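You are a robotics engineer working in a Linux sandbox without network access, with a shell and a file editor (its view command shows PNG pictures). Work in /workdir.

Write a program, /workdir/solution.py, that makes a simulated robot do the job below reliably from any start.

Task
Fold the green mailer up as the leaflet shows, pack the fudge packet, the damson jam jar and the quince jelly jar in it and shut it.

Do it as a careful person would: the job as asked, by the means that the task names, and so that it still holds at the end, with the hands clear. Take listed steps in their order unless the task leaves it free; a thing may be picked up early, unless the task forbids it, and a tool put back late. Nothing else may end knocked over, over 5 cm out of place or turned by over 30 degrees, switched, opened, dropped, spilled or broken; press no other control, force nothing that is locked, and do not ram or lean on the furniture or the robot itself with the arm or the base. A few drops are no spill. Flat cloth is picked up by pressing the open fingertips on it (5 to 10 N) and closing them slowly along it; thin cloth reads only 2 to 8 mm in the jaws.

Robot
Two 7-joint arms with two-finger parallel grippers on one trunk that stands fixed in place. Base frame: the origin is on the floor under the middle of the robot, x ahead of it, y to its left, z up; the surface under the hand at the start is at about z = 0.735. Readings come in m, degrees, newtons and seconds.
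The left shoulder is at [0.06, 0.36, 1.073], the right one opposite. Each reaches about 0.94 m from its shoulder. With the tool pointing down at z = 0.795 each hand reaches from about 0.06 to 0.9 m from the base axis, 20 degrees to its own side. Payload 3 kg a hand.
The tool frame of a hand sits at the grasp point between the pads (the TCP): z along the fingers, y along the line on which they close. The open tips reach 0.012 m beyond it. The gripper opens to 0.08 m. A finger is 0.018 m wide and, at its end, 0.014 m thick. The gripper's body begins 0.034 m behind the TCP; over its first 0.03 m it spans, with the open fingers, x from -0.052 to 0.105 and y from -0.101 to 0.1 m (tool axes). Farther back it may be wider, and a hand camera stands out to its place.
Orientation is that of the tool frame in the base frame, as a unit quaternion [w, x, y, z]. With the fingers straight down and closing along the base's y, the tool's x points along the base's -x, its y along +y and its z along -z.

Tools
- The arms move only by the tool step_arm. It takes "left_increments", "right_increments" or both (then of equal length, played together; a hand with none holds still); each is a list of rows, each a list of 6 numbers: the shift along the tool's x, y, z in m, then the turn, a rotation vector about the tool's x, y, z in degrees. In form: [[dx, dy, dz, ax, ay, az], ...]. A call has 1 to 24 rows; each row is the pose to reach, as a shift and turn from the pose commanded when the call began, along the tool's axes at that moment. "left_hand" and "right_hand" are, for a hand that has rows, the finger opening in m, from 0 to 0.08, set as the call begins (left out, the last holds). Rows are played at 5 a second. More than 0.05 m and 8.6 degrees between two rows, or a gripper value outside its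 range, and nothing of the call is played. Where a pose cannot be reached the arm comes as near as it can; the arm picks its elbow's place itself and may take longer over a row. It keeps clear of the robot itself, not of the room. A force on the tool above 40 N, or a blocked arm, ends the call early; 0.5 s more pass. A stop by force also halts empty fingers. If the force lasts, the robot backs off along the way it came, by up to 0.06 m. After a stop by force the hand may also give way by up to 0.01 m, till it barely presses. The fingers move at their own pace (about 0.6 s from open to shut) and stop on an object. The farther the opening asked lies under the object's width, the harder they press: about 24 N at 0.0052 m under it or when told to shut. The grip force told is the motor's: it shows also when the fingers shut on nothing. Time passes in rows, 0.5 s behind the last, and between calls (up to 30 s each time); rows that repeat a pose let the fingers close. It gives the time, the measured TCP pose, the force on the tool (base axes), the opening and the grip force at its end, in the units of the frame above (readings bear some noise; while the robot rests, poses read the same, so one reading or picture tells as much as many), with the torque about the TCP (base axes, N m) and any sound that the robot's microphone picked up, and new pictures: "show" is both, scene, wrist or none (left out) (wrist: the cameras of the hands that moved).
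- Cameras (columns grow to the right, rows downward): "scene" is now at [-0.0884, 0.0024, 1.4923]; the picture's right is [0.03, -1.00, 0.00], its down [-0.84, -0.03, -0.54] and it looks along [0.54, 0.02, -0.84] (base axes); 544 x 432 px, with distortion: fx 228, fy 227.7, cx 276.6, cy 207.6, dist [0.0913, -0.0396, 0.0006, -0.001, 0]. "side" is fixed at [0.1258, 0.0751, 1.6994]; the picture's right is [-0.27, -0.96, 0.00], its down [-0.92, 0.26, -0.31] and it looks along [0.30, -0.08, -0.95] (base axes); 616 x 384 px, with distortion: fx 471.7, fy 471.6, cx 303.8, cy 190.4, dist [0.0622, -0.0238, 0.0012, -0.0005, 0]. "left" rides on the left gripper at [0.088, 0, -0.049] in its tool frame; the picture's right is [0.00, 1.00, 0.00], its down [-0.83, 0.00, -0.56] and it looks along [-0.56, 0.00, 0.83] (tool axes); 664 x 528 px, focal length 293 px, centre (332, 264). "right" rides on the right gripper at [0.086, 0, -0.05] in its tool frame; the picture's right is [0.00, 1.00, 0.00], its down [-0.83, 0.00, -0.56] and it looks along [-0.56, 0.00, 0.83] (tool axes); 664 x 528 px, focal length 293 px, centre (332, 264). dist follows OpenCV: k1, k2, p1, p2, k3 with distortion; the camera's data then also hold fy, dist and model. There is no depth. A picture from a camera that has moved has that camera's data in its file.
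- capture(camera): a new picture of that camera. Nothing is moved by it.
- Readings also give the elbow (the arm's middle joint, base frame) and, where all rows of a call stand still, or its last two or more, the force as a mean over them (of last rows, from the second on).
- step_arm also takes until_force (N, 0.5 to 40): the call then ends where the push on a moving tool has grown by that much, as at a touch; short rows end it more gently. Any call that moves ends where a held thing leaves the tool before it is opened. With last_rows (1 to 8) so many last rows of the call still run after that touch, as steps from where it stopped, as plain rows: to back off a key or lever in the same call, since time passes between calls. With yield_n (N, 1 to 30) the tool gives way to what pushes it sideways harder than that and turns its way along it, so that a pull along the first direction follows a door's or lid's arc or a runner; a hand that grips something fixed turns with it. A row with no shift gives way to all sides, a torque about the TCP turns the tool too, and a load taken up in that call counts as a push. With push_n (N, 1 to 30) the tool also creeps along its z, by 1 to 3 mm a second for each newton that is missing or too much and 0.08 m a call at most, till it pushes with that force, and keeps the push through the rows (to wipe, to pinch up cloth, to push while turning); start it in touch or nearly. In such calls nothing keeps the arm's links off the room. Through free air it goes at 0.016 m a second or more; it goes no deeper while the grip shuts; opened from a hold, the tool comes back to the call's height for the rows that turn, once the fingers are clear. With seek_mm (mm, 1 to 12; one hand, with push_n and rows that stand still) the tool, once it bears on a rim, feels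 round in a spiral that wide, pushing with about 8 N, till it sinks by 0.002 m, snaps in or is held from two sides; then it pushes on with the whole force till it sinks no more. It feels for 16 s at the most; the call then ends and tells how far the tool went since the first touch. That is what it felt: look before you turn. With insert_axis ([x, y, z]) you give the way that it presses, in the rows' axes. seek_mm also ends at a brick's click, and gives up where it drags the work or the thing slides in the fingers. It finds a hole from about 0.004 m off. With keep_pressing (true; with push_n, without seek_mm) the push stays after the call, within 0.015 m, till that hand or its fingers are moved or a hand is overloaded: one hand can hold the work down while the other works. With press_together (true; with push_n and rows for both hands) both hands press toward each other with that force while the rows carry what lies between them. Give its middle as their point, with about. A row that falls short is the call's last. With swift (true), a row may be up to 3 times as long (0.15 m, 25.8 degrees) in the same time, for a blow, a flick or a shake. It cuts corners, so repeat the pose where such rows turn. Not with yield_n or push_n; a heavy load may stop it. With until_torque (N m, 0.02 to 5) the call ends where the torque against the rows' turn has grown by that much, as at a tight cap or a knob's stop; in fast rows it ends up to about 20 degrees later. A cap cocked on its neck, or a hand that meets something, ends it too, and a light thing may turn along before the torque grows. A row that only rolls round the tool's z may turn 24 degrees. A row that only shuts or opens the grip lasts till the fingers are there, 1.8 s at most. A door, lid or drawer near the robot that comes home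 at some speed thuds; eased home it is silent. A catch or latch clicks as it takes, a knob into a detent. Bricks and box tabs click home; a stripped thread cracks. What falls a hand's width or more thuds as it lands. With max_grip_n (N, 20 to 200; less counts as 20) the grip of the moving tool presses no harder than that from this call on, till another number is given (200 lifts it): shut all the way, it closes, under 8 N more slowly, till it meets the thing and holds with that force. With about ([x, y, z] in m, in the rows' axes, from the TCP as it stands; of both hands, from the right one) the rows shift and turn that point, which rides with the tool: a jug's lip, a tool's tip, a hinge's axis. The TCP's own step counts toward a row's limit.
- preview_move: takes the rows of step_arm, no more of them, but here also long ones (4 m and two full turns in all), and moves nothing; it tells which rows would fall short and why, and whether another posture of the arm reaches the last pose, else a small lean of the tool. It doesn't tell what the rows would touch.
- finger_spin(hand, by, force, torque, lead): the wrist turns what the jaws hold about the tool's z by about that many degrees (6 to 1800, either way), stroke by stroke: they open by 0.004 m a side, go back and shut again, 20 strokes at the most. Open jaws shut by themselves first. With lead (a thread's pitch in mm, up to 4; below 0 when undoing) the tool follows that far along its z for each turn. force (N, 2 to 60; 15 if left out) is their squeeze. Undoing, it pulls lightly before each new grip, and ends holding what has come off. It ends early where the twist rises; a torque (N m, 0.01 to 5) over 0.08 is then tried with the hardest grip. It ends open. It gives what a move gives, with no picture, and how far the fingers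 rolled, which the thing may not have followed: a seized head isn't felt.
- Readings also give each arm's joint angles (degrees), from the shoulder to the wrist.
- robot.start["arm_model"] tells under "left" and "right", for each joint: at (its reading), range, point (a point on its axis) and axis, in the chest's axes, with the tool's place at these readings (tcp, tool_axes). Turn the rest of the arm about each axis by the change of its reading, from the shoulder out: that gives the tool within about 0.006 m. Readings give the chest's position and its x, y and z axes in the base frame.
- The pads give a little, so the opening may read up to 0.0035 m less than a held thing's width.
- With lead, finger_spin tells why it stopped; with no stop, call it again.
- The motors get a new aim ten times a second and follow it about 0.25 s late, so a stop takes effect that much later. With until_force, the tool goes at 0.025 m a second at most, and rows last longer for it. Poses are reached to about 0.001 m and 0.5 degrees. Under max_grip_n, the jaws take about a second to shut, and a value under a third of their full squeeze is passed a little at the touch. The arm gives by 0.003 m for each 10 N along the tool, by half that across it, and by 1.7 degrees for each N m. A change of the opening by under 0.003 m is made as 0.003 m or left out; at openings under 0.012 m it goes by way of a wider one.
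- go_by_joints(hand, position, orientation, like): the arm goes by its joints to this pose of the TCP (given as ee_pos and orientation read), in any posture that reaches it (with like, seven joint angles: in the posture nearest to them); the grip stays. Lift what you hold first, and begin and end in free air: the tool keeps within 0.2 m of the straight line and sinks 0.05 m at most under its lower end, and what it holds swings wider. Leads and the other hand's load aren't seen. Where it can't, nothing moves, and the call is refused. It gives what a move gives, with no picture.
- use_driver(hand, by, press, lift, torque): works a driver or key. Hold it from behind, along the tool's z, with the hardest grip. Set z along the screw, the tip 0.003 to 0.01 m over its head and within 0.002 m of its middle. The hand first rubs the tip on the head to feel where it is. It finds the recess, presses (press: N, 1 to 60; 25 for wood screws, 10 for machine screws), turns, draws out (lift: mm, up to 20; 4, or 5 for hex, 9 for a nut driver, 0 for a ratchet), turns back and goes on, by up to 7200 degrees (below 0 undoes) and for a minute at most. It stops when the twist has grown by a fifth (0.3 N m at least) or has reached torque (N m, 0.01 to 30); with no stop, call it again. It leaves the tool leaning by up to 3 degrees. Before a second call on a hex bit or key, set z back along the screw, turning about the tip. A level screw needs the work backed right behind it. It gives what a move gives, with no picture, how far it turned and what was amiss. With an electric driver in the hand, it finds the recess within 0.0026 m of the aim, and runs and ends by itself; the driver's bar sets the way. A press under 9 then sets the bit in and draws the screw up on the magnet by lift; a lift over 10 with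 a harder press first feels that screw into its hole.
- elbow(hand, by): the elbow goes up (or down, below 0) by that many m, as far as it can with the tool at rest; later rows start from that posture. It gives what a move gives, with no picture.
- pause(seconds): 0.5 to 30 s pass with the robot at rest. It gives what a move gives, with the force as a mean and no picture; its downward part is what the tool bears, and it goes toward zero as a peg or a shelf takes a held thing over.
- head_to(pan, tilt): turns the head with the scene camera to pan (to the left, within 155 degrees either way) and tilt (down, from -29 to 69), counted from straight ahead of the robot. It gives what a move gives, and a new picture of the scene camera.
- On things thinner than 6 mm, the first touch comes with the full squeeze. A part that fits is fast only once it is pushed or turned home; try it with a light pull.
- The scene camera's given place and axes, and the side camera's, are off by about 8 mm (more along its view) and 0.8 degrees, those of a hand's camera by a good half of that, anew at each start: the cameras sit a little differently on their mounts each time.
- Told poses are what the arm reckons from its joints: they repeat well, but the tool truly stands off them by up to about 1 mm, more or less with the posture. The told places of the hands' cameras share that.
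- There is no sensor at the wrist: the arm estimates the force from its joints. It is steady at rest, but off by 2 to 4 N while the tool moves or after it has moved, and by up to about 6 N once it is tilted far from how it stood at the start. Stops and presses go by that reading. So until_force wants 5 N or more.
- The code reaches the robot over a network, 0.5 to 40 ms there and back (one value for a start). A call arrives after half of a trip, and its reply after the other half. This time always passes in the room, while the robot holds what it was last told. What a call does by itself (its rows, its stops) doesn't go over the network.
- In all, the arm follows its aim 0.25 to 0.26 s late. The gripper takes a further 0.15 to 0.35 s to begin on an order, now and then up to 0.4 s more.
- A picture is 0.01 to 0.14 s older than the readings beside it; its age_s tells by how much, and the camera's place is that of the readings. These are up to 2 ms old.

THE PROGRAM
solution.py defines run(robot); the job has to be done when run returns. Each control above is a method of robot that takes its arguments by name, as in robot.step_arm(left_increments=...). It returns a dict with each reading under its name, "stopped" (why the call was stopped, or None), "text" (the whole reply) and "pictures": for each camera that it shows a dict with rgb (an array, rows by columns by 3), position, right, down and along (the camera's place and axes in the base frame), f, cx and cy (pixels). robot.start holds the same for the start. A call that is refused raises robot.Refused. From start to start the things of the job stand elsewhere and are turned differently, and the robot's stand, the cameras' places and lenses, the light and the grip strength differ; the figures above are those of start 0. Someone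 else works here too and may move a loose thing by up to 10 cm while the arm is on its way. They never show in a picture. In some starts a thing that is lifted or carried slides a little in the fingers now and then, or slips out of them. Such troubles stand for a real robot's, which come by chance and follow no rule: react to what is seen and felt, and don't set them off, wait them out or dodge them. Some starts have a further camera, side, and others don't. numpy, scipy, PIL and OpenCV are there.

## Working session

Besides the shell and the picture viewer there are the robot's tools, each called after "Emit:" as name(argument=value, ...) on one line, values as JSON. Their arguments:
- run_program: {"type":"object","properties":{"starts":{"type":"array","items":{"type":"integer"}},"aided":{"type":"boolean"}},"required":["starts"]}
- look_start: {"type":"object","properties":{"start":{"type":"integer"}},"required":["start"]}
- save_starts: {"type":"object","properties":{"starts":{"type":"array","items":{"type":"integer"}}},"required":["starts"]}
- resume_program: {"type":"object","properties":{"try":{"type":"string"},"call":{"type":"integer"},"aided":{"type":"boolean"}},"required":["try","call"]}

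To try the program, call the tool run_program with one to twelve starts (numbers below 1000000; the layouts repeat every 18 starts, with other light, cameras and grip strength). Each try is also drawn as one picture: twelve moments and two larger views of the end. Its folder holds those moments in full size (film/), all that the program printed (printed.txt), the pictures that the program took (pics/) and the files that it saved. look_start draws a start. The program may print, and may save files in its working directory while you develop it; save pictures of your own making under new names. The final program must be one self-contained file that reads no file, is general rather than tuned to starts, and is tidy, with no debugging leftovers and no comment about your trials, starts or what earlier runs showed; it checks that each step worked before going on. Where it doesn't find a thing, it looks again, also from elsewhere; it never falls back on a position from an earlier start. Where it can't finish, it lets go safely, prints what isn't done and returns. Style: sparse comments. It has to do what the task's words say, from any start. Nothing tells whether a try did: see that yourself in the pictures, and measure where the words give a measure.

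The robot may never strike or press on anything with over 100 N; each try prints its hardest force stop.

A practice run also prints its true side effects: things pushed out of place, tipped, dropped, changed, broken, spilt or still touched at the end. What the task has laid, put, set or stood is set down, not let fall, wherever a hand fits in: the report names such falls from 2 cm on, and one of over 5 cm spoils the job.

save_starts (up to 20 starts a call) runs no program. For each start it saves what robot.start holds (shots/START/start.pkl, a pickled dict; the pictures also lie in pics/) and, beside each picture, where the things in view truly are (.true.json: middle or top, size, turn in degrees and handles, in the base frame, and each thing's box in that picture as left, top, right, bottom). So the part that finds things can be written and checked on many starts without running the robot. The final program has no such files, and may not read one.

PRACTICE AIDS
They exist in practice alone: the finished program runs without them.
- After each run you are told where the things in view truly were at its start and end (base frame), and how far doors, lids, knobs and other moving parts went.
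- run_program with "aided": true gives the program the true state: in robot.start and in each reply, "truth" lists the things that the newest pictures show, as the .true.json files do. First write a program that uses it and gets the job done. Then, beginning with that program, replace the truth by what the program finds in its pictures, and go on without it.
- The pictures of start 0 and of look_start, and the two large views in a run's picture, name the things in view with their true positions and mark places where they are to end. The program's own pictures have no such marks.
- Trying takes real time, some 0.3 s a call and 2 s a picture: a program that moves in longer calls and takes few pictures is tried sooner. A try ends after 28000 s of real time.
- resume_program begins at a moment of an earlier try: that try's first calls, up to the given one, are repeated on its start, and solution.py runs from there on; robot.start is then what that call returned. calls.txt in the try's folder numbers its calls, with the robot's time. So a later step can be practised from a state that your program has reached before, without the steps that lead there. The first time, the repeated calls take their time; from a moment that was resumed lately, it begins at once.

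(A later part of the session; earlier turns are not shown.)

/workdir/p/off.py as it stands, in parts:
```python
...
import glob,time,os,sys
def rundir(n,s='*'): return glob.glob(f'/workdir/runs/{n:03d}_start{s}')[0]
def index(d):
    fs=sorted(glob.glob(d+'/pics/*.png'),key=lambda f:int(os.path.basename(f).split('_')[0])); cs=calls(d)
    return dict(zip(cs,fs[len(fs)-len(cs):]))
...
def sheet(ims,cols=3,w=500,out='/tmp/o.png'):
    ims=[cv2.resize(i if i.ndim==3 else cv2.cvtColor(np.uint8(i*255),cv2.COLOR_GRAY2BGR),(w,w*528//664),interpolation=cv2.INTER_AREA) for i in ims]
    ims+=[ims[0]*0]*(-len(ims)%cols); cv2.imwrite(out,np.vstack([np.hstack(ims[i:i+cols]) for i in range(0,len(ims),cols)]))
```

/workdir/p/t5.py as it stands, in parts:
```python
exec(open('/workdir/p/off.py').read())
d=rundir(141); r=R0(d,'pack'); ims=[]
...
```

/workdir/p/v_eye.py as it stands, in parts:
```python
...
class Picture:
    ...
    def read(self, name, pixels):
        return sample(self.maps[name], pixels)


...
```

Emit:
run_program(starts=[1,2,3,5], aided=true)

```text
start 1: the program ran to its end; ended at 204 s after 127 calls; force stops 0; side effects: treat box back is still touched; picture: runs/143_start1/film.png
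truly, at the start (base frame, m): green mailer middle [0.423, 0.028, 0.736], turned -27.0 degrees; fudge packet middle [0.382, -0.292, 0.744], turned 75.0 degrees; green mailer inside top [0.425, 0.032, 0.738], turned -27.0 degrees; damson jam jar middle [0.384, 0.289, 0.755], turned 81.0 degrees; quince jelly jar middle [0.621, 0.231, 0.755], turned 76.0 degrees; green mailer tuck flap middle [0.529, 0.238, 0.737], turned to -0.0 degrees (shut 90.0, open 0.0); green mailer lid middle [0.495, 0.17, 0.737], turned to 0.0 degrees (shut 90.0, open 0.0); green mailer right lid wing middle [0.586, 0.124, 0.737], turned to 0.0 degrees (shut 90.0, open 0.0); green mailer right inner wall middle [0.594, -0.058, 0.736], turned to -0.0 degrees (shut 90.0, open 0.0); leaflet middle [0.771, 0.111, 0.868], turned -94.0 degrees; green mailer left lid wing middle [0.404, 0.216, 0.737], turned to -0.0 degrees (shut 90.0, open 0.0); green mailer right wall top middle [0.564, -0.043, 0.736], turned to -0.0 degrees (shut 90.0, open 0.0); green mailer right front ear middle [0.485, -0.091, 0.736], turned to -0.0 degrees (shut 90.0, open 0.0); green mailer right outer wall middle [0.533, -0.027, 0.736], turned to -0.0 degrees (shut 90.0, open 0.0); green mailer back wall middle [0.46, 0.1, 0.737], turned to -0.0 degrees (shut 90.0, open 0.0); green mailer right back ear middle [0.556, 0.05, 0.736], turned to -0.0 degrees (shut 90.0, open 0.0)
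truly, at the end (base frame, m): green mailer middle [0.431, -0.028, 0.737], turned -1.0 degrees; fudge packet middle [0.46, -0.4, 0.744], turned 0.0 degrees; green mailer inside top [0.431, -0.024, 0.738], turned -1.0 degrees; damson jam jar middle [0.459, 0.48, 0.755], turned 81.0 degrees; quince jelly jar middle [0.58, 0.48, 0.755], turned 76.0 degrees; green mailer back wall middle [0.432, 0.052, 0.736], turned to 0.2 degrees (shut 90.0, open 0.0); green mailer lid middle [0.433, 0.131, 0.737], turned to 0.1 degrees (shut 90.0, open 0.0); green mailer right back ear middle [0.541, 0.049, 0.737], turned to 0.1 degrees (shut 90.0, open 0.0); green mailer right lid wing middle [0.535, 0.129, 0.737], turned to 0.1 degrees (shut 90.0, open 0.0); green mailer front wall middle [0.43, -0.108, 0.737], turned to -0.5 degrees (shut 90.0, open 0.0); green mailer right front ear middle [0.538, -0.109, 0.737], turned to -0.0 degrees (shut 90.0, open 0.0); green mailer left back ear middle [0.323, 0.052, 0.737], turned to 0.1 degrees (shut 90.0, open 0.0); green mailer right outer wall middle [0.553, -0.03, 0.737], turned to 0.0 degrees (shut 90.0, open 0.0); green mailer left lid wing middle [0.331, 0.132, 0.737], turned to 0.1 degrees (shut 90.0, open 0.0); green mailer tuck flap middle [0.434, 0.206, 0.737], turned to 0.3 degrees (shut 90.0, open 0.0); green mailer right wall top middle [0.588, -0.031, 0.737], turned to -0.0 degrees (shut 90.0, open 0.0)
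truly, parts that move: green mailer tuck flap turns from 90 (shut) to 0 (open) degrees: -0 at the start, -0 to 0.3 on the way, 0.3 at the end; green mailer lid turns from 90 (shut) to 0 (open) degrees: 0 at the start, 0 to 0.1 on the way, 0.1 at the end; green mailer right lid wing turns from 90 (shut) to 0 (open) degrees: 0 at the start, 0 to 0.1 on the way, 0.1 at the end; green mailer right inner wall turns from 90 (shut) to 0 (open) degrees: -0 at the start, -0 to -0 on the way, 0 at the end; green mailer left lid wing turns from 90 (shut) to 0 (open) degrees: -0 at the start, -0 to 0.1 on the way, 0.1 at the end; green mailer right wall top turns from 90 (shut) to 0 (open) degrees: -0 at the start, -0 to -0 on the way, -0 at the end; green mailer right front ear turns from 90 (shut) to 0 (open) degrees: -0 at the start, -0 to -0 on the way, -0 at the end; green mailer right outer wall turns from 90 (shut) to 0 (open) degrees: -0 at the start, -0 to -0 on the way, 0 at the end
@ 0 clear_table t=0
16 survey 0.94 at 423,28,-27 err 0.8,0.3,-0.2  
site 431.0 [470.  10.]
20 take 105 0.81 fudge  at 382,-291 err 0.0,1.0 -0.1 
22 take 60 0.90 fudge  at 381,-291 err -0.6,1.0 -0.6 
39 take 105 0.86 damson at 385,288 err 0.6,-0.6  
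41 take 60 0.73 damson at 384,289 err -0.2,-0.5  
56 take 105 0.86 quince at 621,231 err 0.0,-0.3  
58 take 60 0.89 quince at 620,231 err -0.7,-0.2  
@ 69 slide_blank t=127
72 see 0.96 at 423,28,-27 err 0.7,0.0,-0.2  
85 see 0.95 at 425,-24,-5 err 0.3,-0.7,-0.2  
98 see 0.96 at 430,-28,-1 err 0.2,-0.7,-0.2  
@ 98 crease_walls t=165
101 see 0.95 at 430,-28,-1 err 0.2,-0.7,-0.2  
crease 0.759546738534226
121 edge  |0,1,0.1 
126 under  |0,1,0.2 
FAILED 127 Trouble('the jaws missed the card') ['crease_walls:820', 'scoop_wall:788', 'pinch:743']

start 2: the program ran to its end; ended at 222 s after 140 calls; force stops 0; side effects: treat box back is still touched; picture: runs/143_start2/film.png
truly, at the start (base frame, m): green mailer middle [0.464, -0.002, 0.736], turned -85.0 degrees; fudge packet middle [0.624, -0.192, 0.744], turned -12.0 degrees; green mailer inside top [0.468, -0.002, 0.738], turned -85.0 degrees; damson jam jar middle [0.586, 0.19, 0.755], turned -38.0 degrees; quince jelly jar middle [0.36, 0.197, 0.755], turned 64.0 degrees; green mailer left inner wall middle [0.448, 0.188, 0.736], turned to -0.0 degrees (shut 90.0, open 0.0); green mailer left wall top middle [0.451, 0.155, 0.736], turned to -0.0 degrees (shut 90.0, open 0.0); green mailer left outer wall middle [0.454, 0.12, 0.736], turned to -0.0 degrees (shut 90.0, open 0.0); green mailer left back ear middle [0.534, 0.113, 0.736], turned to 0.0 degrees (shut 90.0, open 0.0); green mailer right inner wall middle [0.481, -0.193, 0.736], turned to -0.0 degrees (shut 90.0, open 0.0); green mailer right wall top middle [0.478, -0.159, 0.736], turned to -0.0 degrees (shut 90.0, open 0.0); green mailer left front ear middle [0.376, 0.099, 0.736], turned to -0.0 degrees (shut 90.0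, open 0.0); green mailer right outer wall middle [0.475, -0.124, 0.736], turned to -0.0 degrees (shut 90.0, open 0.0); green mailer right back ear middle [0.553, -0.104, 0.736], turned to 0.0 degrees (shut 90.0, open 0.0); green mailer left lid wing middle [0.614, 0.114, 0.736], turned to 0.0 degrees (shut 90.0, open 0.0); green mailer right front ear middle [0.395, -0.118, 0.736], turned to -0.0 degrees (shut 90.0, open 0.0)
truly, at the end (base frame, m): green mailer middle [0.478, -0.029, 0.737], turned -3.0 degrees; fudge packet middle [0.458, -0.401, 0.744], turned 0.0 degrees; green mailer inside top [0.478, -0.025, 0.738], turned -3.0 degrees; damson jam jar middle [0.58, 0.48, 0.755], turned -38.0 degrees; quince jelly jar middle [0.461, 0.48, 0.755], turned 64.0 degrees; green mailer back wall middle [0.482, 0.052, 0.736], turned to 0.3 degrees (shut 90.0, open 0.0); green mailer lid middle [0.486, 0.13, 0.737], turned to 0.2 degrees (shut 90.0, open 0.0); green mailer right back ear middle [0.591, 0.045, 0.737], turned to 0.1 degrees (shut 90.0, open 0.0); green mailer front wall middle [0.474, -0.109, 0.737], turned to -0.4 degrees (shut 90.0, open 0.0); green mailer right lid wing middle [0.588, 0.125, 0.737], turned to 0.1 degrees (shut 90.0, open 0.0); green mailer right front ear middle [0.583, -0.113, 0.737], turned to 0.0 degrees (shut 90.0, open 0.0); green mailer left back ear middle [0.373, 0.055, 0.737], turned to 0.2 degrees (shut 90.0, open 0.0); green mailer right outer wall middle [0.601, -0.035, 0.737], turned to 0.1 degrees (shut 90.0, open 0.0); green mailer left lid wing middle [0.384, 0.135, 0.737], turned to 0.1 degrees (shut 90.0, open 0.0); green mailer tuck flap middle [0.489, 0.205, 0.737], turned to 0.0 degrees (shut 90.0, open 0.0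); green mailer right wall top middle [0.635, -0.036, 0.737], turned to 0.2 degrees (shut 90.0, open 0.0)
truly, parts that move: green mailer left inner wall turns from 90 (shut) to 0 (open) degrees: -0 at the start, -0 to -0 on the way, 0 at the end; green mailer left wall top turns from 90 (shut) to 0 (open) degrees: -0 at the start, -0 to -0 on the way, -0 at the end; green mailer left outer wall turns from 90 (shut) to 0 (open) degrees: -0 at the start, -0 to -0 on the way, 0 at the end; green mailer left back ear turns from 90 (shut) to 0 (open) degrees: 0 at the start, 0 to 0.2 on the way, 0.2 at the end; green mailer right inner wall turns from 90 (shut) to 0 (open) degrees: -0 at the start, -0 to 0.1 on the way, 0 at the end; green mailer right wall top turns from 90 (shut) to 0 (open) degrees: -0 at the start, -0 to 0.3 on the way, 0.2 at the end; green mailer left front ear turns from 90 (shut) to 0 (open) degrees: -0 at the start, -0 to -0 on the way, 0 at the end; green mailer right outer wall turns from 90 (shut) to 0 (open) degrees: -0 at the start, -0 to 0.1 on the way, 0.1 at the end
@ 0 clear_table t=0
16 survey 0.94 at 464,-2,-85 err 1.4,-0.4,0.2  
site 480 [470.  10.]
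20 take 105 0.85 quince at 359,197 err -1.5,-0.2  
22 take 60 0.89 quince at 359,196 err -1.3,-0.5  
37 take 105 0.85 fudge  at 625,-193 err 0.5,-0.6 -0.0 
39 take 60 0.83 fudge  at 625,-193 err 0.9,-0.8 0.1 
55 take 105 0.83 damson at 586,189 err -0.2,-0.6  
57 take 60 0.72 damson at 585,189 err -1.0,-0.9  
@ 68 slide_blank t=127
71 see 0.96 at 464,-2,-85 err 1.3,-0.5,0.2  
84 see 0.96 at 453,-16,-45 err 0.3,-1.2,-0.0  
97 see 0.97 at 475,-28,-8 err -0.5,-1.2,0.2  
110 see 0.97 at 478,-29,-3 err -0.7,-1.1,0.2  
@ 110 crease_walls t=184
113 see 0.97 at 478,-29,-3 err -0.7,-1.0,0.2  
crease 0.4183577825813245
134 edge  |1,1,-0.1 
139 under  |1,1,-0.1 
FAILED 140 Trouble('the jaws missed the card') ['crease_walls:820', 'scoop_wall:788', 'pinch:743']

start 3: the program ran to its end; ended at 649 s after 349 calls; force stops 0; side effects: none; picture: runs/143_start3/film.png
truly, at the start (base frame, m): green mailer middle [0.577, 0.192, 0.736], turned -150.0 degrees; fudge packet middle [0.508, -0.2, 0.744], turned -143.0 degrees; green mailer inside top [0.579, 0.188, 0.738], turned -150.0 degrees; damson jam jar middle [0.594, 0.442, 0.755], turned 93.0 degrees; quince jelly jar middle [0.45, 0.423, 0.755], turned 147.0 degrees; green mailer right lid wing middle [0.569, 0.003, 0.736], turned to 0.0 degrees (shut 90.0, open 0.0); green mailer tuck flap middle [0.695, -0.011, 0.736], turned to -0.0 degrees (shut 90.0, open 0.0); green mailer lid middle [0.657, 0.054, 0.736], turned to -0.0 degrees (shut 90.0, open 0.0); green mailer right back ear middle [0.523, 0.069, 0.736], turned to 0.0 degrees (shut 90.0, open 0.0); green mailer back wall middle [0.618, 0.122, 0.736], turned to -0.0 degrees (shut 90.0, open 0.0); green mailer left lid wing middle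 [0.746, 0.106, 0.736], turned to 0.0 degrees (shut 90.0, open 0.0); green mailer right outer wall middle [0.471, 0.13, 0.736], turned to -0.0 degrees (shut 90.0, open 0.0); green mailer right wall top middle [0.441, 0.112, 0.736], turned to -0.0 degrees (shut 90.0, open 0.0); green mailer right inner wall middle [0.412, 0.095, 0.736], turned to -0.0 degrees (shut 90.0, open 0.0); green mailer left back ear middle [0.711, 0.178, 0.736], turned to 0.0 degrees (shut 90.0, open 0.0); green mailer front wall middle [0.536, 0.261, 0.736], turned to 0.0 degrees (shut 90.0, open 0.0)
truly, at the end (base frame, m): green mailer middle [0.471, 0.006, 0.736], turned 87.0 degrees; fudge packet middle [0.458, -0.4, 0.744], turned 180.0 degrees; green mailer inside top [0.467, 0.007, 0.738], turned 87.0 degrees; damson jam jar middle [0.539, 0.481, 0.755], turned 94.0 degrees; quince jelly jar middle [0.418, 0.48, 0.755], turned 146.0 degrees; green mailer right inner wall middle [0.475, 0.09, 0.77], turned to 101.3 degrees (shut 90.0, open 0.0); green mailer right outer wall middle [0.475, 0.097, 0.768], turned to 89.7 degrees (shut 90.0, open 0.0); green mailer right wall top middle [0.475, 0.094, 0.8], turned to 77.9 degrees (shut 90.0, open 0.0); green mailer right front ear middle [0.503, 0.093, 0.767], turned to 89.4 degrees (shut 90.0, open 0.0); green mailer right back ear middle [0.447, 0.095, 0.767], turned to 89.4 degrees (shut 90.0, open 0.0); green mailer right lid wing middle [0.426, 0.111, 0.847], turned to 1.4 degrees (shut 90.0, open 0.0); green mailer front wall middle [0.521, 0.004, 0.768], turned to 89.2 degrees (shut 90.0, open 0.0); green mailer back wall middle [0.422, 0.009, 0.768], turned to 89.1 degrees (shut 90.0, open 0.0); green mailer lid middle [0.42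, 0.009, 0.847], turned to -0.5 degrees (shut 90.0, open 0.0); green mailer left inner wall middle [0.467, -0.077, 0.769], turned to 90.1 degrees (shut 90.0, open 0.0); green mailer left wall top middle [0.467, -0.081, 0.8], turned to 89.2 degrees (shut 90.0, open 0.0)
truly, parts that move: green mailer right lid wing turns from 90 (shut) to 0 (open) degrees: 0 at the start, 0 to 3.5 on the way, 1.4 at the end; green mailer tuck flap turns from 90 (shut) to 0 (open) degrees: -0 at the start, -0 to 0.1 on the way, 0.1 at the end; green mailer lid turns from 90 (shut) to 0 (open) degrees: -0 at the start, -0.9 to 5.5 on the way, -0.5 at the end; green mailer right back ear turns from 90 (shut) to 0 (open) degrees: 0 at the start, 0 to 134 on the way, 89.4 at the end; green mailer back wall turns from 90 (shut) to 0 (open) degrees: -0 at the start, -0 to 115.2 on the way, 89.1 at the end; green mailer left lid wing turns from 90 (shut) to 0 (open) degrees: 0 at the start, -0.3 to 0.7 on the way, -0.3 at the end; green mailer right outer wall turns from 90 (shut) to 0 (open) degrees: -0 at the start, -0 to 112.1 on the way, 89.7 at the end; green mailer right wall top turns from 90 (shut) to 0 (open) degrees: -0 at the start, -0.1 to 99 on the way, 77.9 at the end
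256 hook_left t=505
271 palm g=0.6 op64.4 [-87.  -8.  43.] [-1.  2. 17.] [-0.55 -1.14  0.21]
283 lid g=0.1 op64.4 [-87. -10.  43.] [ 1. -4. 15.] [-0.36 -1.03 -0.12]
284 shut g=36.6 op12.6 [-86.  -9.  43.] [ 1. -1. 15.] [-0.35 -1.14  0.12]
285 square g=36.8 op9.0 [-89.  -9.  42.] [-3. -0. 15.] [-0.39 -0.06 -0.36]
@ 285 latch_left t=560
289 roll2 g=37.2 op9.0 [-89.  -9.  42.] [-5.  3. 27.] [-0.12 -0.54 -0.54]
290 roll4 g=36.9 op9.4 [-89.  -9.  42.] [-5.  4. 27.] [-0.34 -0.74 -0.34]
291 roll6 g=36.7 op9.9 [-89.  -9.  42.] [-6.  3. 28.] [ 0.04 -0.81 -0.2 ]
292 roll8 g=36.8 op10.8 [-89.  -9.  42.] [-8.  3. 28.] [-0.13 -0.99 -0.02]
293 roll10 g=36.9 op11.3 [-88.  -9.  41.] [-7.  4. 28.] [-0.23 -1.07  0.01]
294 roll12 g=37.0 op12.2 [-88.  -9.  41.] [-8.  3. 26.] [-0.26 -1.1   0.06]
296 roll8 g=36.9 op10.8 [-89.  -9.  41.] [-6.  2. 28.] [-0.07 -0.84  0.19]
297 roll4 g=37.3 op9.9 [-89.  -9.  41.] [-7.  2. 28.] [-0.02 -0.44  0.12]
298 roll0 g=36.6 op9.2 [-89.  -9.  41.] [-5.  3. 27.] [-0.27 -0.1  -0.11]
299 roll2 g=37.2 op9.2 [-89.  -9.  41.] [-6.  5. 27.] [-0.53 -0.58 -0.35]
300 roll4 g=37.2 op9.7 [-89.  -9.  41.] [-7.  5. 26.] [-0.61 -0.92 -0.29]
303 roll6 g=37.0 op10.1 [-88.  -9.  40.] [-6.  4. 28.] [-0.39 -0.91 -0.13]
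304 roll8 g=36.6 CLICK op10.6 [-88.  -9.  40.] [-5.  4. 27.] [-0.3  -1.03  0.02]
316 seat g=0.0 op24.2 [-87. -13.  39.] [-2.  5. 29.] [-1.01 -0.04 -0.09]
323 see 0.88 at 471,9,88 err -0.6,0.6,-0.3 front=88? back=91? fearL=90 bearL=89 outL=90 topL=89 inL=90 fearR=94?(-18) bearR=87(-11) outR=58 topR=0(+4) 
@ 323 hook_right t=604
333 hooked g=0.9 op63.9 [86. -8. 46.] [0. 1. 2.] [-0.06 -0.08  0.05]
334 shut g=37.1 op9.2 [86. -8. 47.] [-4.  2.  4.] [-0.27  0.23 -0.23]
@ 334 latch_right t=631
339 roll2 g=37.1 op9.2 [86. -8. 46.] [ 2.  8. 26.] [ 0.07 -0.13 -0.27]
341 roll4 g=37.3 op9.4 [86. -8. 46.] [ 1.  7. 28.] [-0.07  0.27 -0.18]
342 roll6 g=37.3 op10.1 [86. -8. 46.] [ 2.  7. 28.] [ 0.01  0.4  -0.21]
343 roll8 g=37.0 op10.8 [86. -8. 46.] [ 2.  9. 27.] [-0.3   0.49 -0.2 ]
344 roll10 g=36.6 CLICK op11.5 [85. -9. 45.] [ 3.  8. 28.] [ 0.02  0.6  -0.3 ]
  MSG 349 left hand out of reach, approached as far as the arm can: row 1 (row 1: the arm can't take that pose from this posture; short by 0.0 m and 3.0 degrees)
  l p=[85 -9 46] F=[1 0 1] o=24 q=[  4  35  27 119 -15  53 -141]
  r p=[-249  -9 205] F=[ 0 0 -2] o=26 q=[-21  3 15 147 72 71 32]
FAILED 349 Trouble('a pose is out of reach') ['latch_right:1052', 'leave_side:1016', 'grip:208', 'go:202', 'move:196']

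start 5: the program ran to its end; ended at 214 s after 137 calls; force stops 0; side effects: treat box back is still touched; picture: runs/143_start5/film.png
truly, at the start (base frame, m): green mailer middle [0.445, 0.077, 0.736], turned 137.0 degrees; fudge packet middle [0.32, -0.264, 0.744], turned 107.0 degrees; green mailer inside top [0.443, 0.074, 0.738], turned 137.0 degrees; damson jam jar middle [0.309, 0.464, 0.755], turned 128.0 degrees; quince jelly jar middle [0.446, 0.378, 0.755], turned -121.0 degrees; green mailer left back ear middle [0.471, -0.055, 0.736], turned to 0.0 degrees (shut 90.0, open 0.0); green mailer left wall top middle [0.56, -0.031, 0.736], turned to -0.0 degrees (shut 90.0, open 0.0); green mailer left inner wall middle [0.585, -0.054, 0.736], turned to -0.0 degrees (shut 90.0, open 0.0); green mailer left outer wall middle [0.535, -0.007, 0.736], turned to -0.0 degrees (shut 90.0, open 0.0); green mailer left lid wing middle [0.411, -0.109, 0.736], turned to 0.0 degrees (shut 90.0, open 0.0); green mailer back wall middle [0.39, 0.018, 0.736], turned to -0.0 degrees (shut 90.0, open 0.0); green mailer left front ear middle [0.579, 0.06, 0.736], turned to -0.0 degrees (shut 90.0, open 0.0); green mailer lid middle [0.336, -0.039, 0.736], turned to -0.0 degrees (shut 90.0, open 0.0); green mailer right front ear middle [0.42, 0.209, 0.736], turned to -0.0 degrees (shut 90.0, open 0.0); green mailer front wall middle [0.5, 0.136, 0.736], turned to 0.0 degrees (shut 90.0, open 0.0); green mailer tuck flap middle [0.285, -0.094, 0.736], turned to -0.0 degrees (shut 90.0, open 0.0)
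truly, at the end (base frame, m): green mailer middle [0.456, -0.03, 0.737], turned 2.0 degrees; fudge packet middle [0.46, -0.4, 0.744], turned -180.0 degrees; green mailer inside top [0.456, -0.026, 0.738], turned 2.0 degrees; damson jam jar middle [0.309, 0.464, 0.755], turned 128.0 degrees; quince jelly jar middle [0.461, 0.479, 0.755], turned -122.0 degrees; green mailer back wall middle [0.453, 0.051, 0.736], turned to 0.6 degrees (shut 90.0, open 0.0); green mailer lid middle [0.45, 0.13, 0.737], turned to 0.2 degrees (shut 90.0, open 0.0); green mailer right back ear middle [0.562, 0.053, 0.737], turned to 0.2 degrees (shut 90.0, open 0.0); green mailer right lid wing middle [0.552, 0.133, 0.737], turned to 0.1 degrees (shut 90.0, open 0.0); green mailer front wall middle [0.459, -0.11, 0.738], turned to -0.4 degrees (shut 90.0, open 0.0); green mailer right front ear middle [0.568, -0.105, 0.738], turned to 0.0 degrees (shut 90.0, open 0.0); green mailer left back ear middle [0.344, 0.045, 0.737], turned to 0.1 degrees (shut 90.0, open 0.0); green mailer right outer wall middle [0.578, -0.025, 0.737], turned to 0.1 degrees (shut 90.0, open 0.0); green mailer left lid wing middle [0.348, 0.125, 0.737], turned to 0.1 degrees (shut 90.0, open 0.0); green mailer tuck flap middle [0.447, 0.205, 0.737], turned to 0.2 degrees (shut 90.0, open 0.0); green mailer right wall top middle [0.613, -0.024, 0.737], turned to 0.1 degrees (shut 90.0, open 0.0)
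truly, parts that move: green mailer left back ear turns from 90 (shut) to 0 (open) degrees: 0 at the start, 0 to 0.1 on the way, 0.1 at the end; green mailer left wall top turns from 90 (shut) to 0 (open) degrees: -0 at the start, -0 to 0.1 on the way, 0.1 at the end; green mailer left inner wall turns from 90 (shut) to 0 (open) degrees: -0 at the start, -0 to -0 on the way, 0 at the end; green mailer left outer wall turns from 90 (shut) to 0 (open) degrees: -0 at the start, -0 to -0 on the way, 0 at the end; green mailer left lid wing turns from 90 (shut) to 0 (open) degrees: 0 at the start, 0 to 0.1 on the way, 0.1 at the end; green mailer back wall turns from 90 (shut) to 0 (open) degrees: -0 at the start, -0 to 0.6 on the way, 0.6 at the end; green mailer left front ear turns from 90 (shut) to 0 (open) degrees: -0 at the start, -0 to -0 on the way, 0 at the end; green mailer lid turns from 90 (shut) to 0 (open) degrees: -0 at the start, -0 to 0.2 on the way, 0.2 at the end
@ 0 clear_table t=0
16 survey 0.93 at 445,77,137 err 0.5,0.3,-0.2  
site 451.74804891531056 [470.  10.]
20 take 105 0.87 quince at 445,380 err -1.2,2.2  
22 take 60 0.89 quince at 445,381 err -1.0,2.8  
37 take 105 0.90 fudge  at 319,-264 err -0.9,-0.5 -0.6 
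39 take 60 0.92 fudge  at 319,-264 err -0.9,-0.1 -0.6 
@ 52 slide_blank t=98
55 see 0.95 at 445,77,137 err 0.7,0.8,-0.0  
68 see 0.96 at 495,14,93 err 0.3,1.2,0.0  
81 see 0.91 at 485,-17,49 err -0.3,1.0,0.1  
94 see 0.87 at 462,-30,10 err -0.7,0.2,0.1  
107 see 0.90 at 456,-30,2 err -1.0,0.4,-0.0  
@ 107 crease_walls t=174
110 see 0.89 at 456,-30,2 err -1.0,0.3,-0.0  
crease -0.6496559716472348
131 edge  |1,-0,0.1 t1
136 under  |1,-0,0.1 t1
FAILED 137 Trouble('the jaws missed the card') ['crease_walls:820', 'scoop_wall:788', 'pinch:743']
```

```bash
cd /workdir; sed -n 100,128p runs/143_start1/calls.txt | cut -c1-230; cat > p/t4.py <<'EOF'
exec(open('/workdir/p/off.py').read())
ims=[]
for a in sys.argv[1:]:
    if '_' in a: d='/workdir/runs/'+a; I=index(d); continue
    c=int(a); im=cv2.imread(I[c]); 
    if 'scene' in I[c]: im=cv2.resize(im[110:290,165:391],(664,528),interpolation=cv2.INTER_CUBIC)
    cv2.putText(im,d[-3:]+' '+str(c),(5,25),0,.8,(0,0,255),2); ims.append(im)
sheet(ims,min(3,len(ims)),520 if len(ims)>2 else 664)
EOF
grep -h -E "crease |edge|under" runs/143_start3/printed.txt runs/128_start0/printed.txt; python3 p/t4.py 143_start1 121 126 143_start2 134 139 143_start5 131 136
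```

```text
100 165.4 s capture
101 165.4 s capture
102 168.7 s go_by_joints
103 169.8 s step_arm
104 171.0 s step_arm
105 172.9 s step_arm
106 175.4 s go_by_joints
107 176.8 s step_arm
108 178.0 s step_arm
109 178.7 s step_arm
110 179.5 s step_arm
111 180.2 s step_arm
112 180.9 s step_arm
113 181.7 s step_arm
114 182.4 s step_arm
115 183.2 s step_arm
116 183.9 s step_arm
117 184.7 s step_arm
118 185.4 s step_arm
119 190.8 s step_arm
120 192.9 s step_arm
121 192.9 s capture
122 195.8 s go_by_joints
123 196.5 s step_arm
124 197.6 s step_arm
125 201.6 s step_arm
126 201.6 s capture
127 204.0 s step_arm
crease -0.07264128904168388
148 edge back=9 |1,1,0.5 t9
153 under back=31 outR=3 |1,12,0.1 t32
crease -0.704676703450275
149 edge back=9 |1,1,0.1 t9
154 under back=31 |1,11,-0.3 t31
```

View /tmp/o.png

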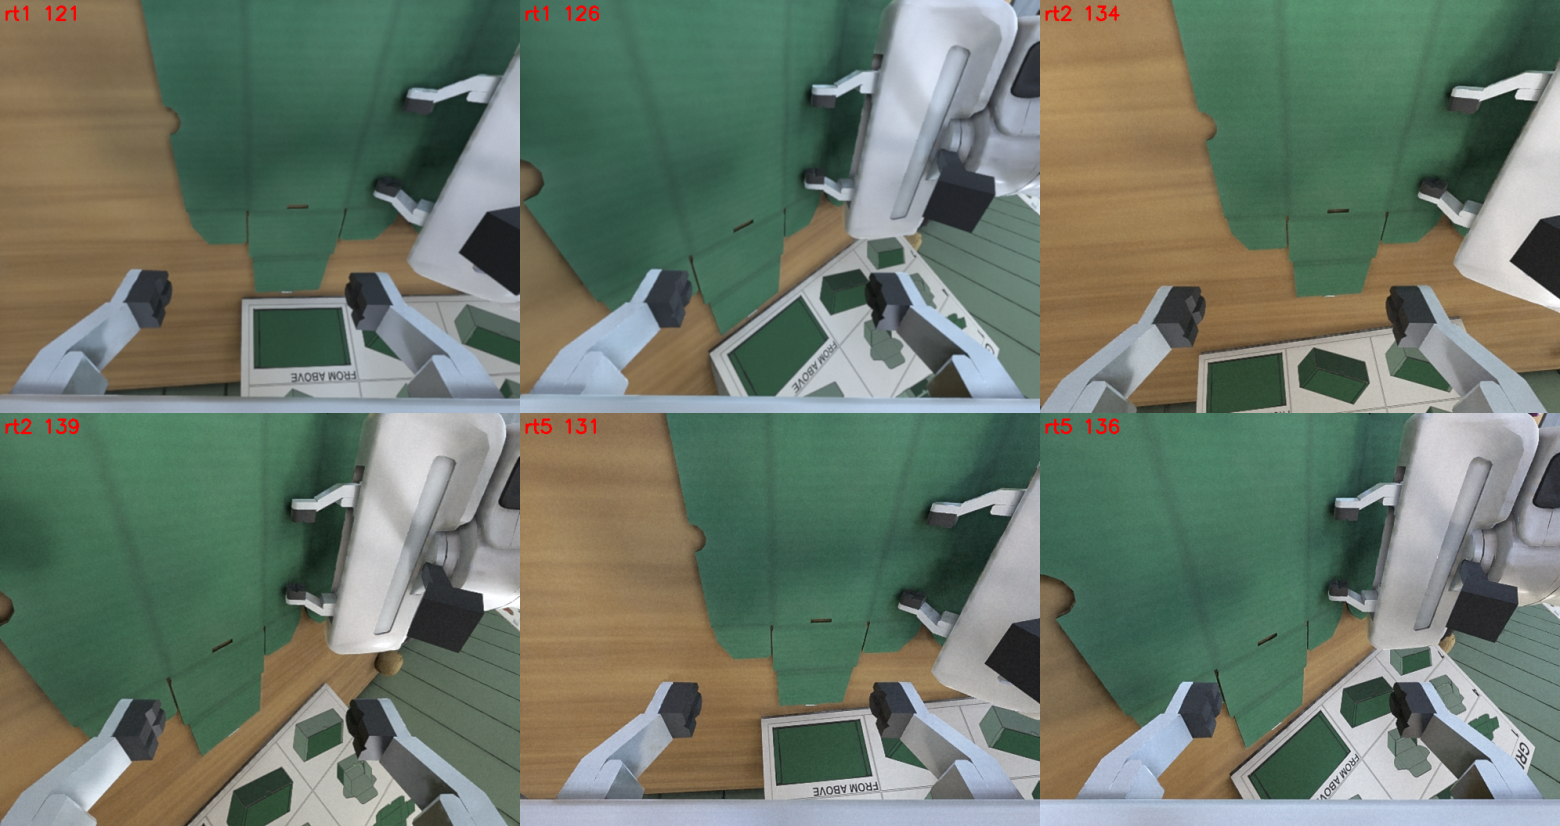

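```bash
cd /workdir/p; wc -l *.py; cat mk.py; cat a_base.py
```

```text
  278 a_base.py
  129 b_flat.py
  217 c_side.py
   54 d_pack.py
   31 dry.py
   98 e_shut.py
   13 mk.py
   32 off.py
   13 t1.py
   10 t2.py
   10 t3.py
    8 t4.py
    7 t5.py
  205 v_eye.py
  109 w_look.py
   14 x1.py
   14 x2.py
   25 x3.py
   17 x4.py
  115 x_item.py
    4 y_main.py
   89 z_dbg.py
 1492 total
#!/usr/bin/env python3
"""mk.py [stop=STAGE] [run=N from=STAGE] [v=1] [x=extra.py]"""
import sys,json,glob
a=dict(x.split('=') for x in sys.argv[1:])
files='a_base v_eye w_look x_item b_flat c_side d_pack e_shut y_main z_dbg'.split()
s=''.join(open(f'/workdir/p/{f}.py').read() for f in files)
if 'x' in a: s+=open('/workdir/p/'+a['x']).read()
if 'stop' in a: s+=f"STOP={a['stop']!r}\n"
if 'v' in a: s+="VERBOSE=True\n"
if 'run' in a:
    d=glob.glob(f"/workdir/runs/{int(a['run']):03d}_*")[0]; S=json.load(open(d+'/states.json'))[a['from']]
    s+=f"RESUME={(a.get('as',a['from']),S)!r}\n"; print(d.split('/')[-1],S['call'])
open('/workdir/solution.py','w').write(s); compile(s,'s','exec')
import re

import numpy as np
import cv2
from scipy.ndimage import map_coordinates
from scipy.spatial.transform import Rotation

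TABLE, MIDDLE, TIP = 735.0, 10.0, 12.3
DOWN = np.diag([-1.0, 1.0, -1.0])
HANDS = ('left', 'right')
CAMERAS = (*HANDS, 'scene')
SIGN = {'left': 1, 'right': -1}
# Corners of the gripper's body, plug and camera in the tool frame.
BULK = np.array([(x, s * y, z) for s in (-1, 1) for x, y, z in (
    (-20, 100, -34), (20, 100, -34), (-32, 100, -92), (32, 100, -92), (-52, 17, -40), (72, 16, -36), (108, 16, -36))])


class Trouble(Exception):
    """A step did not come out as planned."""


def vec(*a):
    return np.array(a, float)


def cs(a):
    return np.cos(np.radians(a))


def sn(a):
    return np.sin(np.radians(a))


def wrap(a, period=360):
    return (a + period / 2) % period - period / 2


def turn(axis, a):
    x, y, z = axis
    k = np.array([[0, -z, y], [z, 0, -x], [-y, x, 0.0]])
    return np.eye(3) + sn(a) * k + (1 - cs(a)) * k @ k


def rx(a):
    return turn((1, 0, 0), a)


def ry(a):
    return turn((0, 1, 0), a)


def rz(a):
    return turn((0, 0, 1), a)


def hand(camera, toward=0, lean=0):
    """Fingers down, camera at one azimuth, the wrist leaning toward another."""
    return turn((-sn(toward), cs(toward), 0), lean) @ rz(camera - 180) @ DOWN


def at(R, point, x=0, y=0):
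    """The pose that puts the point x, y of the fingertips' end face there."""
    return np.asarray(point, float) - R @ vec(x, y, TIP), R


def shifted(pose, *d):
    return pose[0] + vec(*d), pose[1]


# The mailer's own frame, in mm: x along the base, y toward the lid.
HINGES = {'front': ('base', (0, -49), (-1, 0)), 'back': ('base', (0, 49), (1, 0)),
          'lid': ('back', (0, 112), (1, 0)), 'flap': ('lid', (0, 206.6), (1, 0))}
for _end, _s in (('L', -1), ('R', 1)):
    for _name, _parent, _x in (('fear', 'front', 87.4), ('bear', 'back', 87.4), ('out', 'base', 90.8),
                               ('top', 'out' + _end, 153.8), ('in', 'top' + _end, 160.6), ('wing', 'lid', 79.6)):
        HINGES[_name + _end] = (_parent, (_s * _x, 0), (0, -_s))


def panel(name, folds):
    if name == 'base':
        return np.eye(3), vec(0, 0, 1.5)
    parent, point, axis = HINGES[name]
    R, t = panel(parent, folds)
    Q, point = turn((*axis, 0), folds.get(name, 0)), vec(*point, 0)
    return R @ Q, t + R @ (point - Q @ point)


def on(name, folds, x, y, z=0):
    """Where a point of the flat blank is once the card is folded."""
    R, t = panel(name, folds)
    return R @ vec(x, y, z) + t


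def against(R, name, folds, x, y, face=-1, gap=0):
    """The pose in which the shut fingertips touch a panel's outer (-1) or inner face."""
    normal = panel(name, folds)[0][:, 2] * face
    off = 1.5 + gap + 9 * abs(normal @ R[:, 0]) + 14 * abs(normal @ R[:, 1])
    return at(R, on(name, folds, x, y) + normal * off)


class Rig:
    """The two arms, moved in mm in a frame that lies on the table."""

    def __init__(self, robot):
        self.robot, self.now = robot, robot.start
        self.origin, self.axes = vec(0, 0, 735), np.eye(3)
        self.goal = {h: self.measured(h) for h in HANDS}
        self.heard, self.clicks, self.load = '', 0, None
        self.mounts = {camera: np.zeros(6) for camera in CAMERAS}
        self.box, *self.items = things()
        self.folds = {}
        self.site, self.turning = vec(470, 60), None

    def call(self, name, **kw):
        reply = getattr(self.robot, name)(**kw)
        if 'left_ee_pos' in reply:
            self.now = reply
        self.clicks += 'click' in reply.get('text', '')
        return reply

    def frame(self, x=0, y=0, yaw=0):
        self.origin, self.axes = vec(x, y, self.origin[2]), rz(yaw)

    def measured(self, h):
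        w, x, y, z = self.now[h + '_orientation']
        return 1000 * vec(*self.now[h + '_ee_pos']), Rotation.from_quat([x, y, z, w]).as_matrix()

    def local(self, pose):
        return self.axes.T @ (pose[0] - self.origin), self.axes.T @ pose[1]

    def world(self, pose):
        return self.origin + self.axes @ pose[0], self.axes @ pose[1]

    def pose(self, h):
        return self.local(self.measured(h))

    def aim(self, h):
        return self.local(self.goal[h])

    def force(self, h):
        return self.axes.T @ vec(*self.now[h + '_wrist_force'])

    def opening(self, h):
        return 1000 * self.now[h + '_opening']

    def rows(self, paths, step, swing):
        """Cuts paths with equally many poses into rows that are played together."""
        rows, last = {h: [] for h in paths}, dict(self.goal)
        for poses in zip(*paths.values()):
            ends = {h: self.world(p) for h, p in zip(paths, poses)}
            spin = {h: Rotation.from_matrix(last[h][1].T @ R).as_rotvec() for h, (_, R) in ends.items()}
            n = max(max(np.linalg.norm(ends[h][0] - last[h][0]) / step, np.degrees(np.linalg.norm(spin[h])) / swing)
                    for h in ends)
            n = max(1, int(np.ceil(n - 1e-6)))
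            for h, (p, _) in ends.items():
                p0, R0 = last[h]
                rows[h] += [(p0 + (p - p0) * i / n, R0 @ Rotation.from_rotvec(spin[h] * i / n).as_matrix())
                            for i in range(1, n + 1)]
            last.update(ends)
        return rows

    def move(self, paths, step=40, swing=8, jaws=None, strict=True, **kw):
        """Follows the paths. Unless strict, a stop or a pose out of reach only ends the move."""
        rows, jaws = self.rows(paths, step, swing), jaws or {}
        self.heard = ''
        if min((BULK @ R[2]).min() + p[2] for h in rows for p, R in rows[h]) < self.origin[2] - 1:
            raise Trouble('the hand would meet the table')
        args = {h + '_hand': jaws[h] / 1000 for h in jaws if jaws[h] is not None}
        jolts = 0
        for _ in range(40):
            for h in paths:
                p0, R0 = self.goal[h]
                args[h + '_increments'] = [
                    [*map(float, R0.T @ (p - p0) / 1000), *map(float, Rotation.from_matrix(R0.T @ R).as_rotvec(degrees=True))]
                    for p, R in rows[h][:24]]
            reply = self.call('step_arm', **args, **kw)
            self.heard += reply['text']
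            stop, short = reply['stopped'], 'as far as the arm can' in reply['text']
            if not stop and not short:
                self.goal.update({h: rows[h][:24][-1] for h in paths})
                rows, args = {h: rows[h][24:] for h in paths}, {}
                if not any(rows.values()):
                    return True
                continue
            trace(self, reply)  #D
            wanted, self.goal = self.goal, {h: self.measured(h) for h in HANDS}
            # A stop also relaxes the idle hand, which has to bear down again.
            for h in set(HANDS) - set(paths):
                if np.linalg.norm(wanted[h][0] - self.goal[h][0]) > 1.5:
                    self.go(h, self.local(wanted[h]), step=3)
            if not strict:
                return False
            # Card that gives way between the jaws is taken for a lost load, and one jolt may be card that caught.
            jolts += 'left the tool' not in (stop or '')
            if short or jolts > 1:
                raise Trouble('a pose is out of reach' if short else 'the arm met something')
            done = int(re.search(r'row (\d+)', stop + reply['text']).group(1)) - 1
            rows = self.rows({h: [*map(self.local, rows[h][done:])] for h in paths}, step, swing)
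        raise Trouble('the arm keeps being stopped')

    def go(self, h, *poses, step=40, swing=8, jaws=None, **kw):
        return self.move({h: poses}, step, swing, {h: jaws}, **kw)

    def by(self, h, *d, **kw):
        return self.go(h, shifted(self.aim(h), *d), **kw)

    def grip(self, h, jaws, rows=4, **kw):
        return self.go(h, *[self.aim(h)] * rows, jaws=jaws, **kw)

    def probe(self, h, step, most, force=4):
        """Goes on in steps until the hand bears on something; the first step has to be free."""
        way = vec(*step) / np.linalg.norm(step)
        self.by(h, *step)
        free = self.force(h)
        for _ in range(most):
            self.by(h, *step)
            if (free - self.force(h)) @ way > force:
                return self.pose(h)[0]
        raise Trouble('nothing was felt where it should be')

    def posture(self, h, pose, swivel=0):
        """How cramped a pose in the base frame is, and its joint angles with the elbow up."""
        model = {k: np.array(v, float) for k, v in self.robot.start['arm_model'][h].items()}
        low, high = model['range'].T
        chest, axes = 1000 * vec(*self.robot.start['chest position']), np.array(self.robot.start['chest axes']).T
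        goal, facing = axes.T @ (pose[0] - chest), axes.T @ pose[1]
        found = []
        for q5, q7 in ((0, -30), (70, -130), (-70, 60), (70, 20), (-70, -100), (130, -140), (-130, -20)):
            q = vec(0, 25, swivel, 130, q5, 40, q7)
            for _ in range(40):
                R, t, points, spins = np.eye(3), np.zeros(3), [], []
                for point, axis, a in zip(1000 * model['point'], model['axis'], q - model['at']):
                    points.append(R @ point + t)
                    spins.append(R @ axis / np.linalg.norm(axis))
                    Q = turn(spins[-1], a)
                    R, t = Q @ R, Q @ (t - points[-1]) + points[-1]
                tcp = R @ (1000 * model['tcp']) + t
                miss = np.r_[goal - tcp, 300 * Rotation.from_matrix(facing @ model['tool_axes'] @ R.T).as_rotvec()]
                if np.linalg.norm(miss) < 1:
                    cramp = np.maximum(0, 40 - np.minimum(q - low, high - q)).sum()
                    found.append((abs(q[4]) + 3 * cramp + 5 * max(0, 10 - q[5]), [*map(float, q)]))
                    break
                J = np.vstack([np.cross(spins, tcp - np.array(points)).T, 300 * np.array(spins).T])
                J[:, 2] = 0
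                d = np.degrees(J.T @ np.linalg.solve(J @ J.T + 100 * np.eye(6), miss))
                q = np.clip(q + d * min(1, 20 / np.abs(d).max()), low + 3, high - 3)
        return min(found, default=(np.inf, None))

    def jump(self, h, pose, swivel=0):
        """A long way through free air, gone by the joints so that the elbow does not wander."""
        p, R = self.world(pose)
        x, y, z, w = map(float, Rotation.from_matrix(R).as_quat())
        like = self.posture(h, (p, R), swivel)[1] or self.posture(h, (p, R), 25 - swivel)[1]
        if not like:
            print('  NO POSTURE', h, p.round())  #D
            return self.go(h, pose)
        try:
            reply = self.call('go_by_joints', hand=h, position=[*map(float, p / 1000)], orientation=[w, x, y, z], like=like)
        except self.robot.Refused:
            print('  REFUSED jump', h, p.round())  #D
            return self.go(h, pose)
        self.goal[h] = self.measured(h)
        if np.abs(vec(*like) - self.now[h + '_joint angles']).max() > 30: print('  POSTURE', np.round(like)); say(self, '', h)  #D
        if reply['stopped']:
            trace(self, reply)  #D
            raise Trouble('the arm met something')

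    def rise(self, h, height, step=40):
        p, R = self.aim(h)
        if p[2] < height - 1:
            self.go(h, (vec(*p[:2], height), R), step=step)

    def travel(self, h, pose, height, jaws=None, swivel=0):
        """Up to that height, across, and down to the pose."""
        self.rise(h, height)
        self.jump(h, (vec(*pose[0][:2], max(height, pose[0][2])), pose[1]), swivel)
        self.go(h, (vec(*pose[0][:2], min(max(height, pose[0][2]), pose[0][2] + 35)), pose[1]), jaws=jaws)
        self.go(h, pose, step=12)
```

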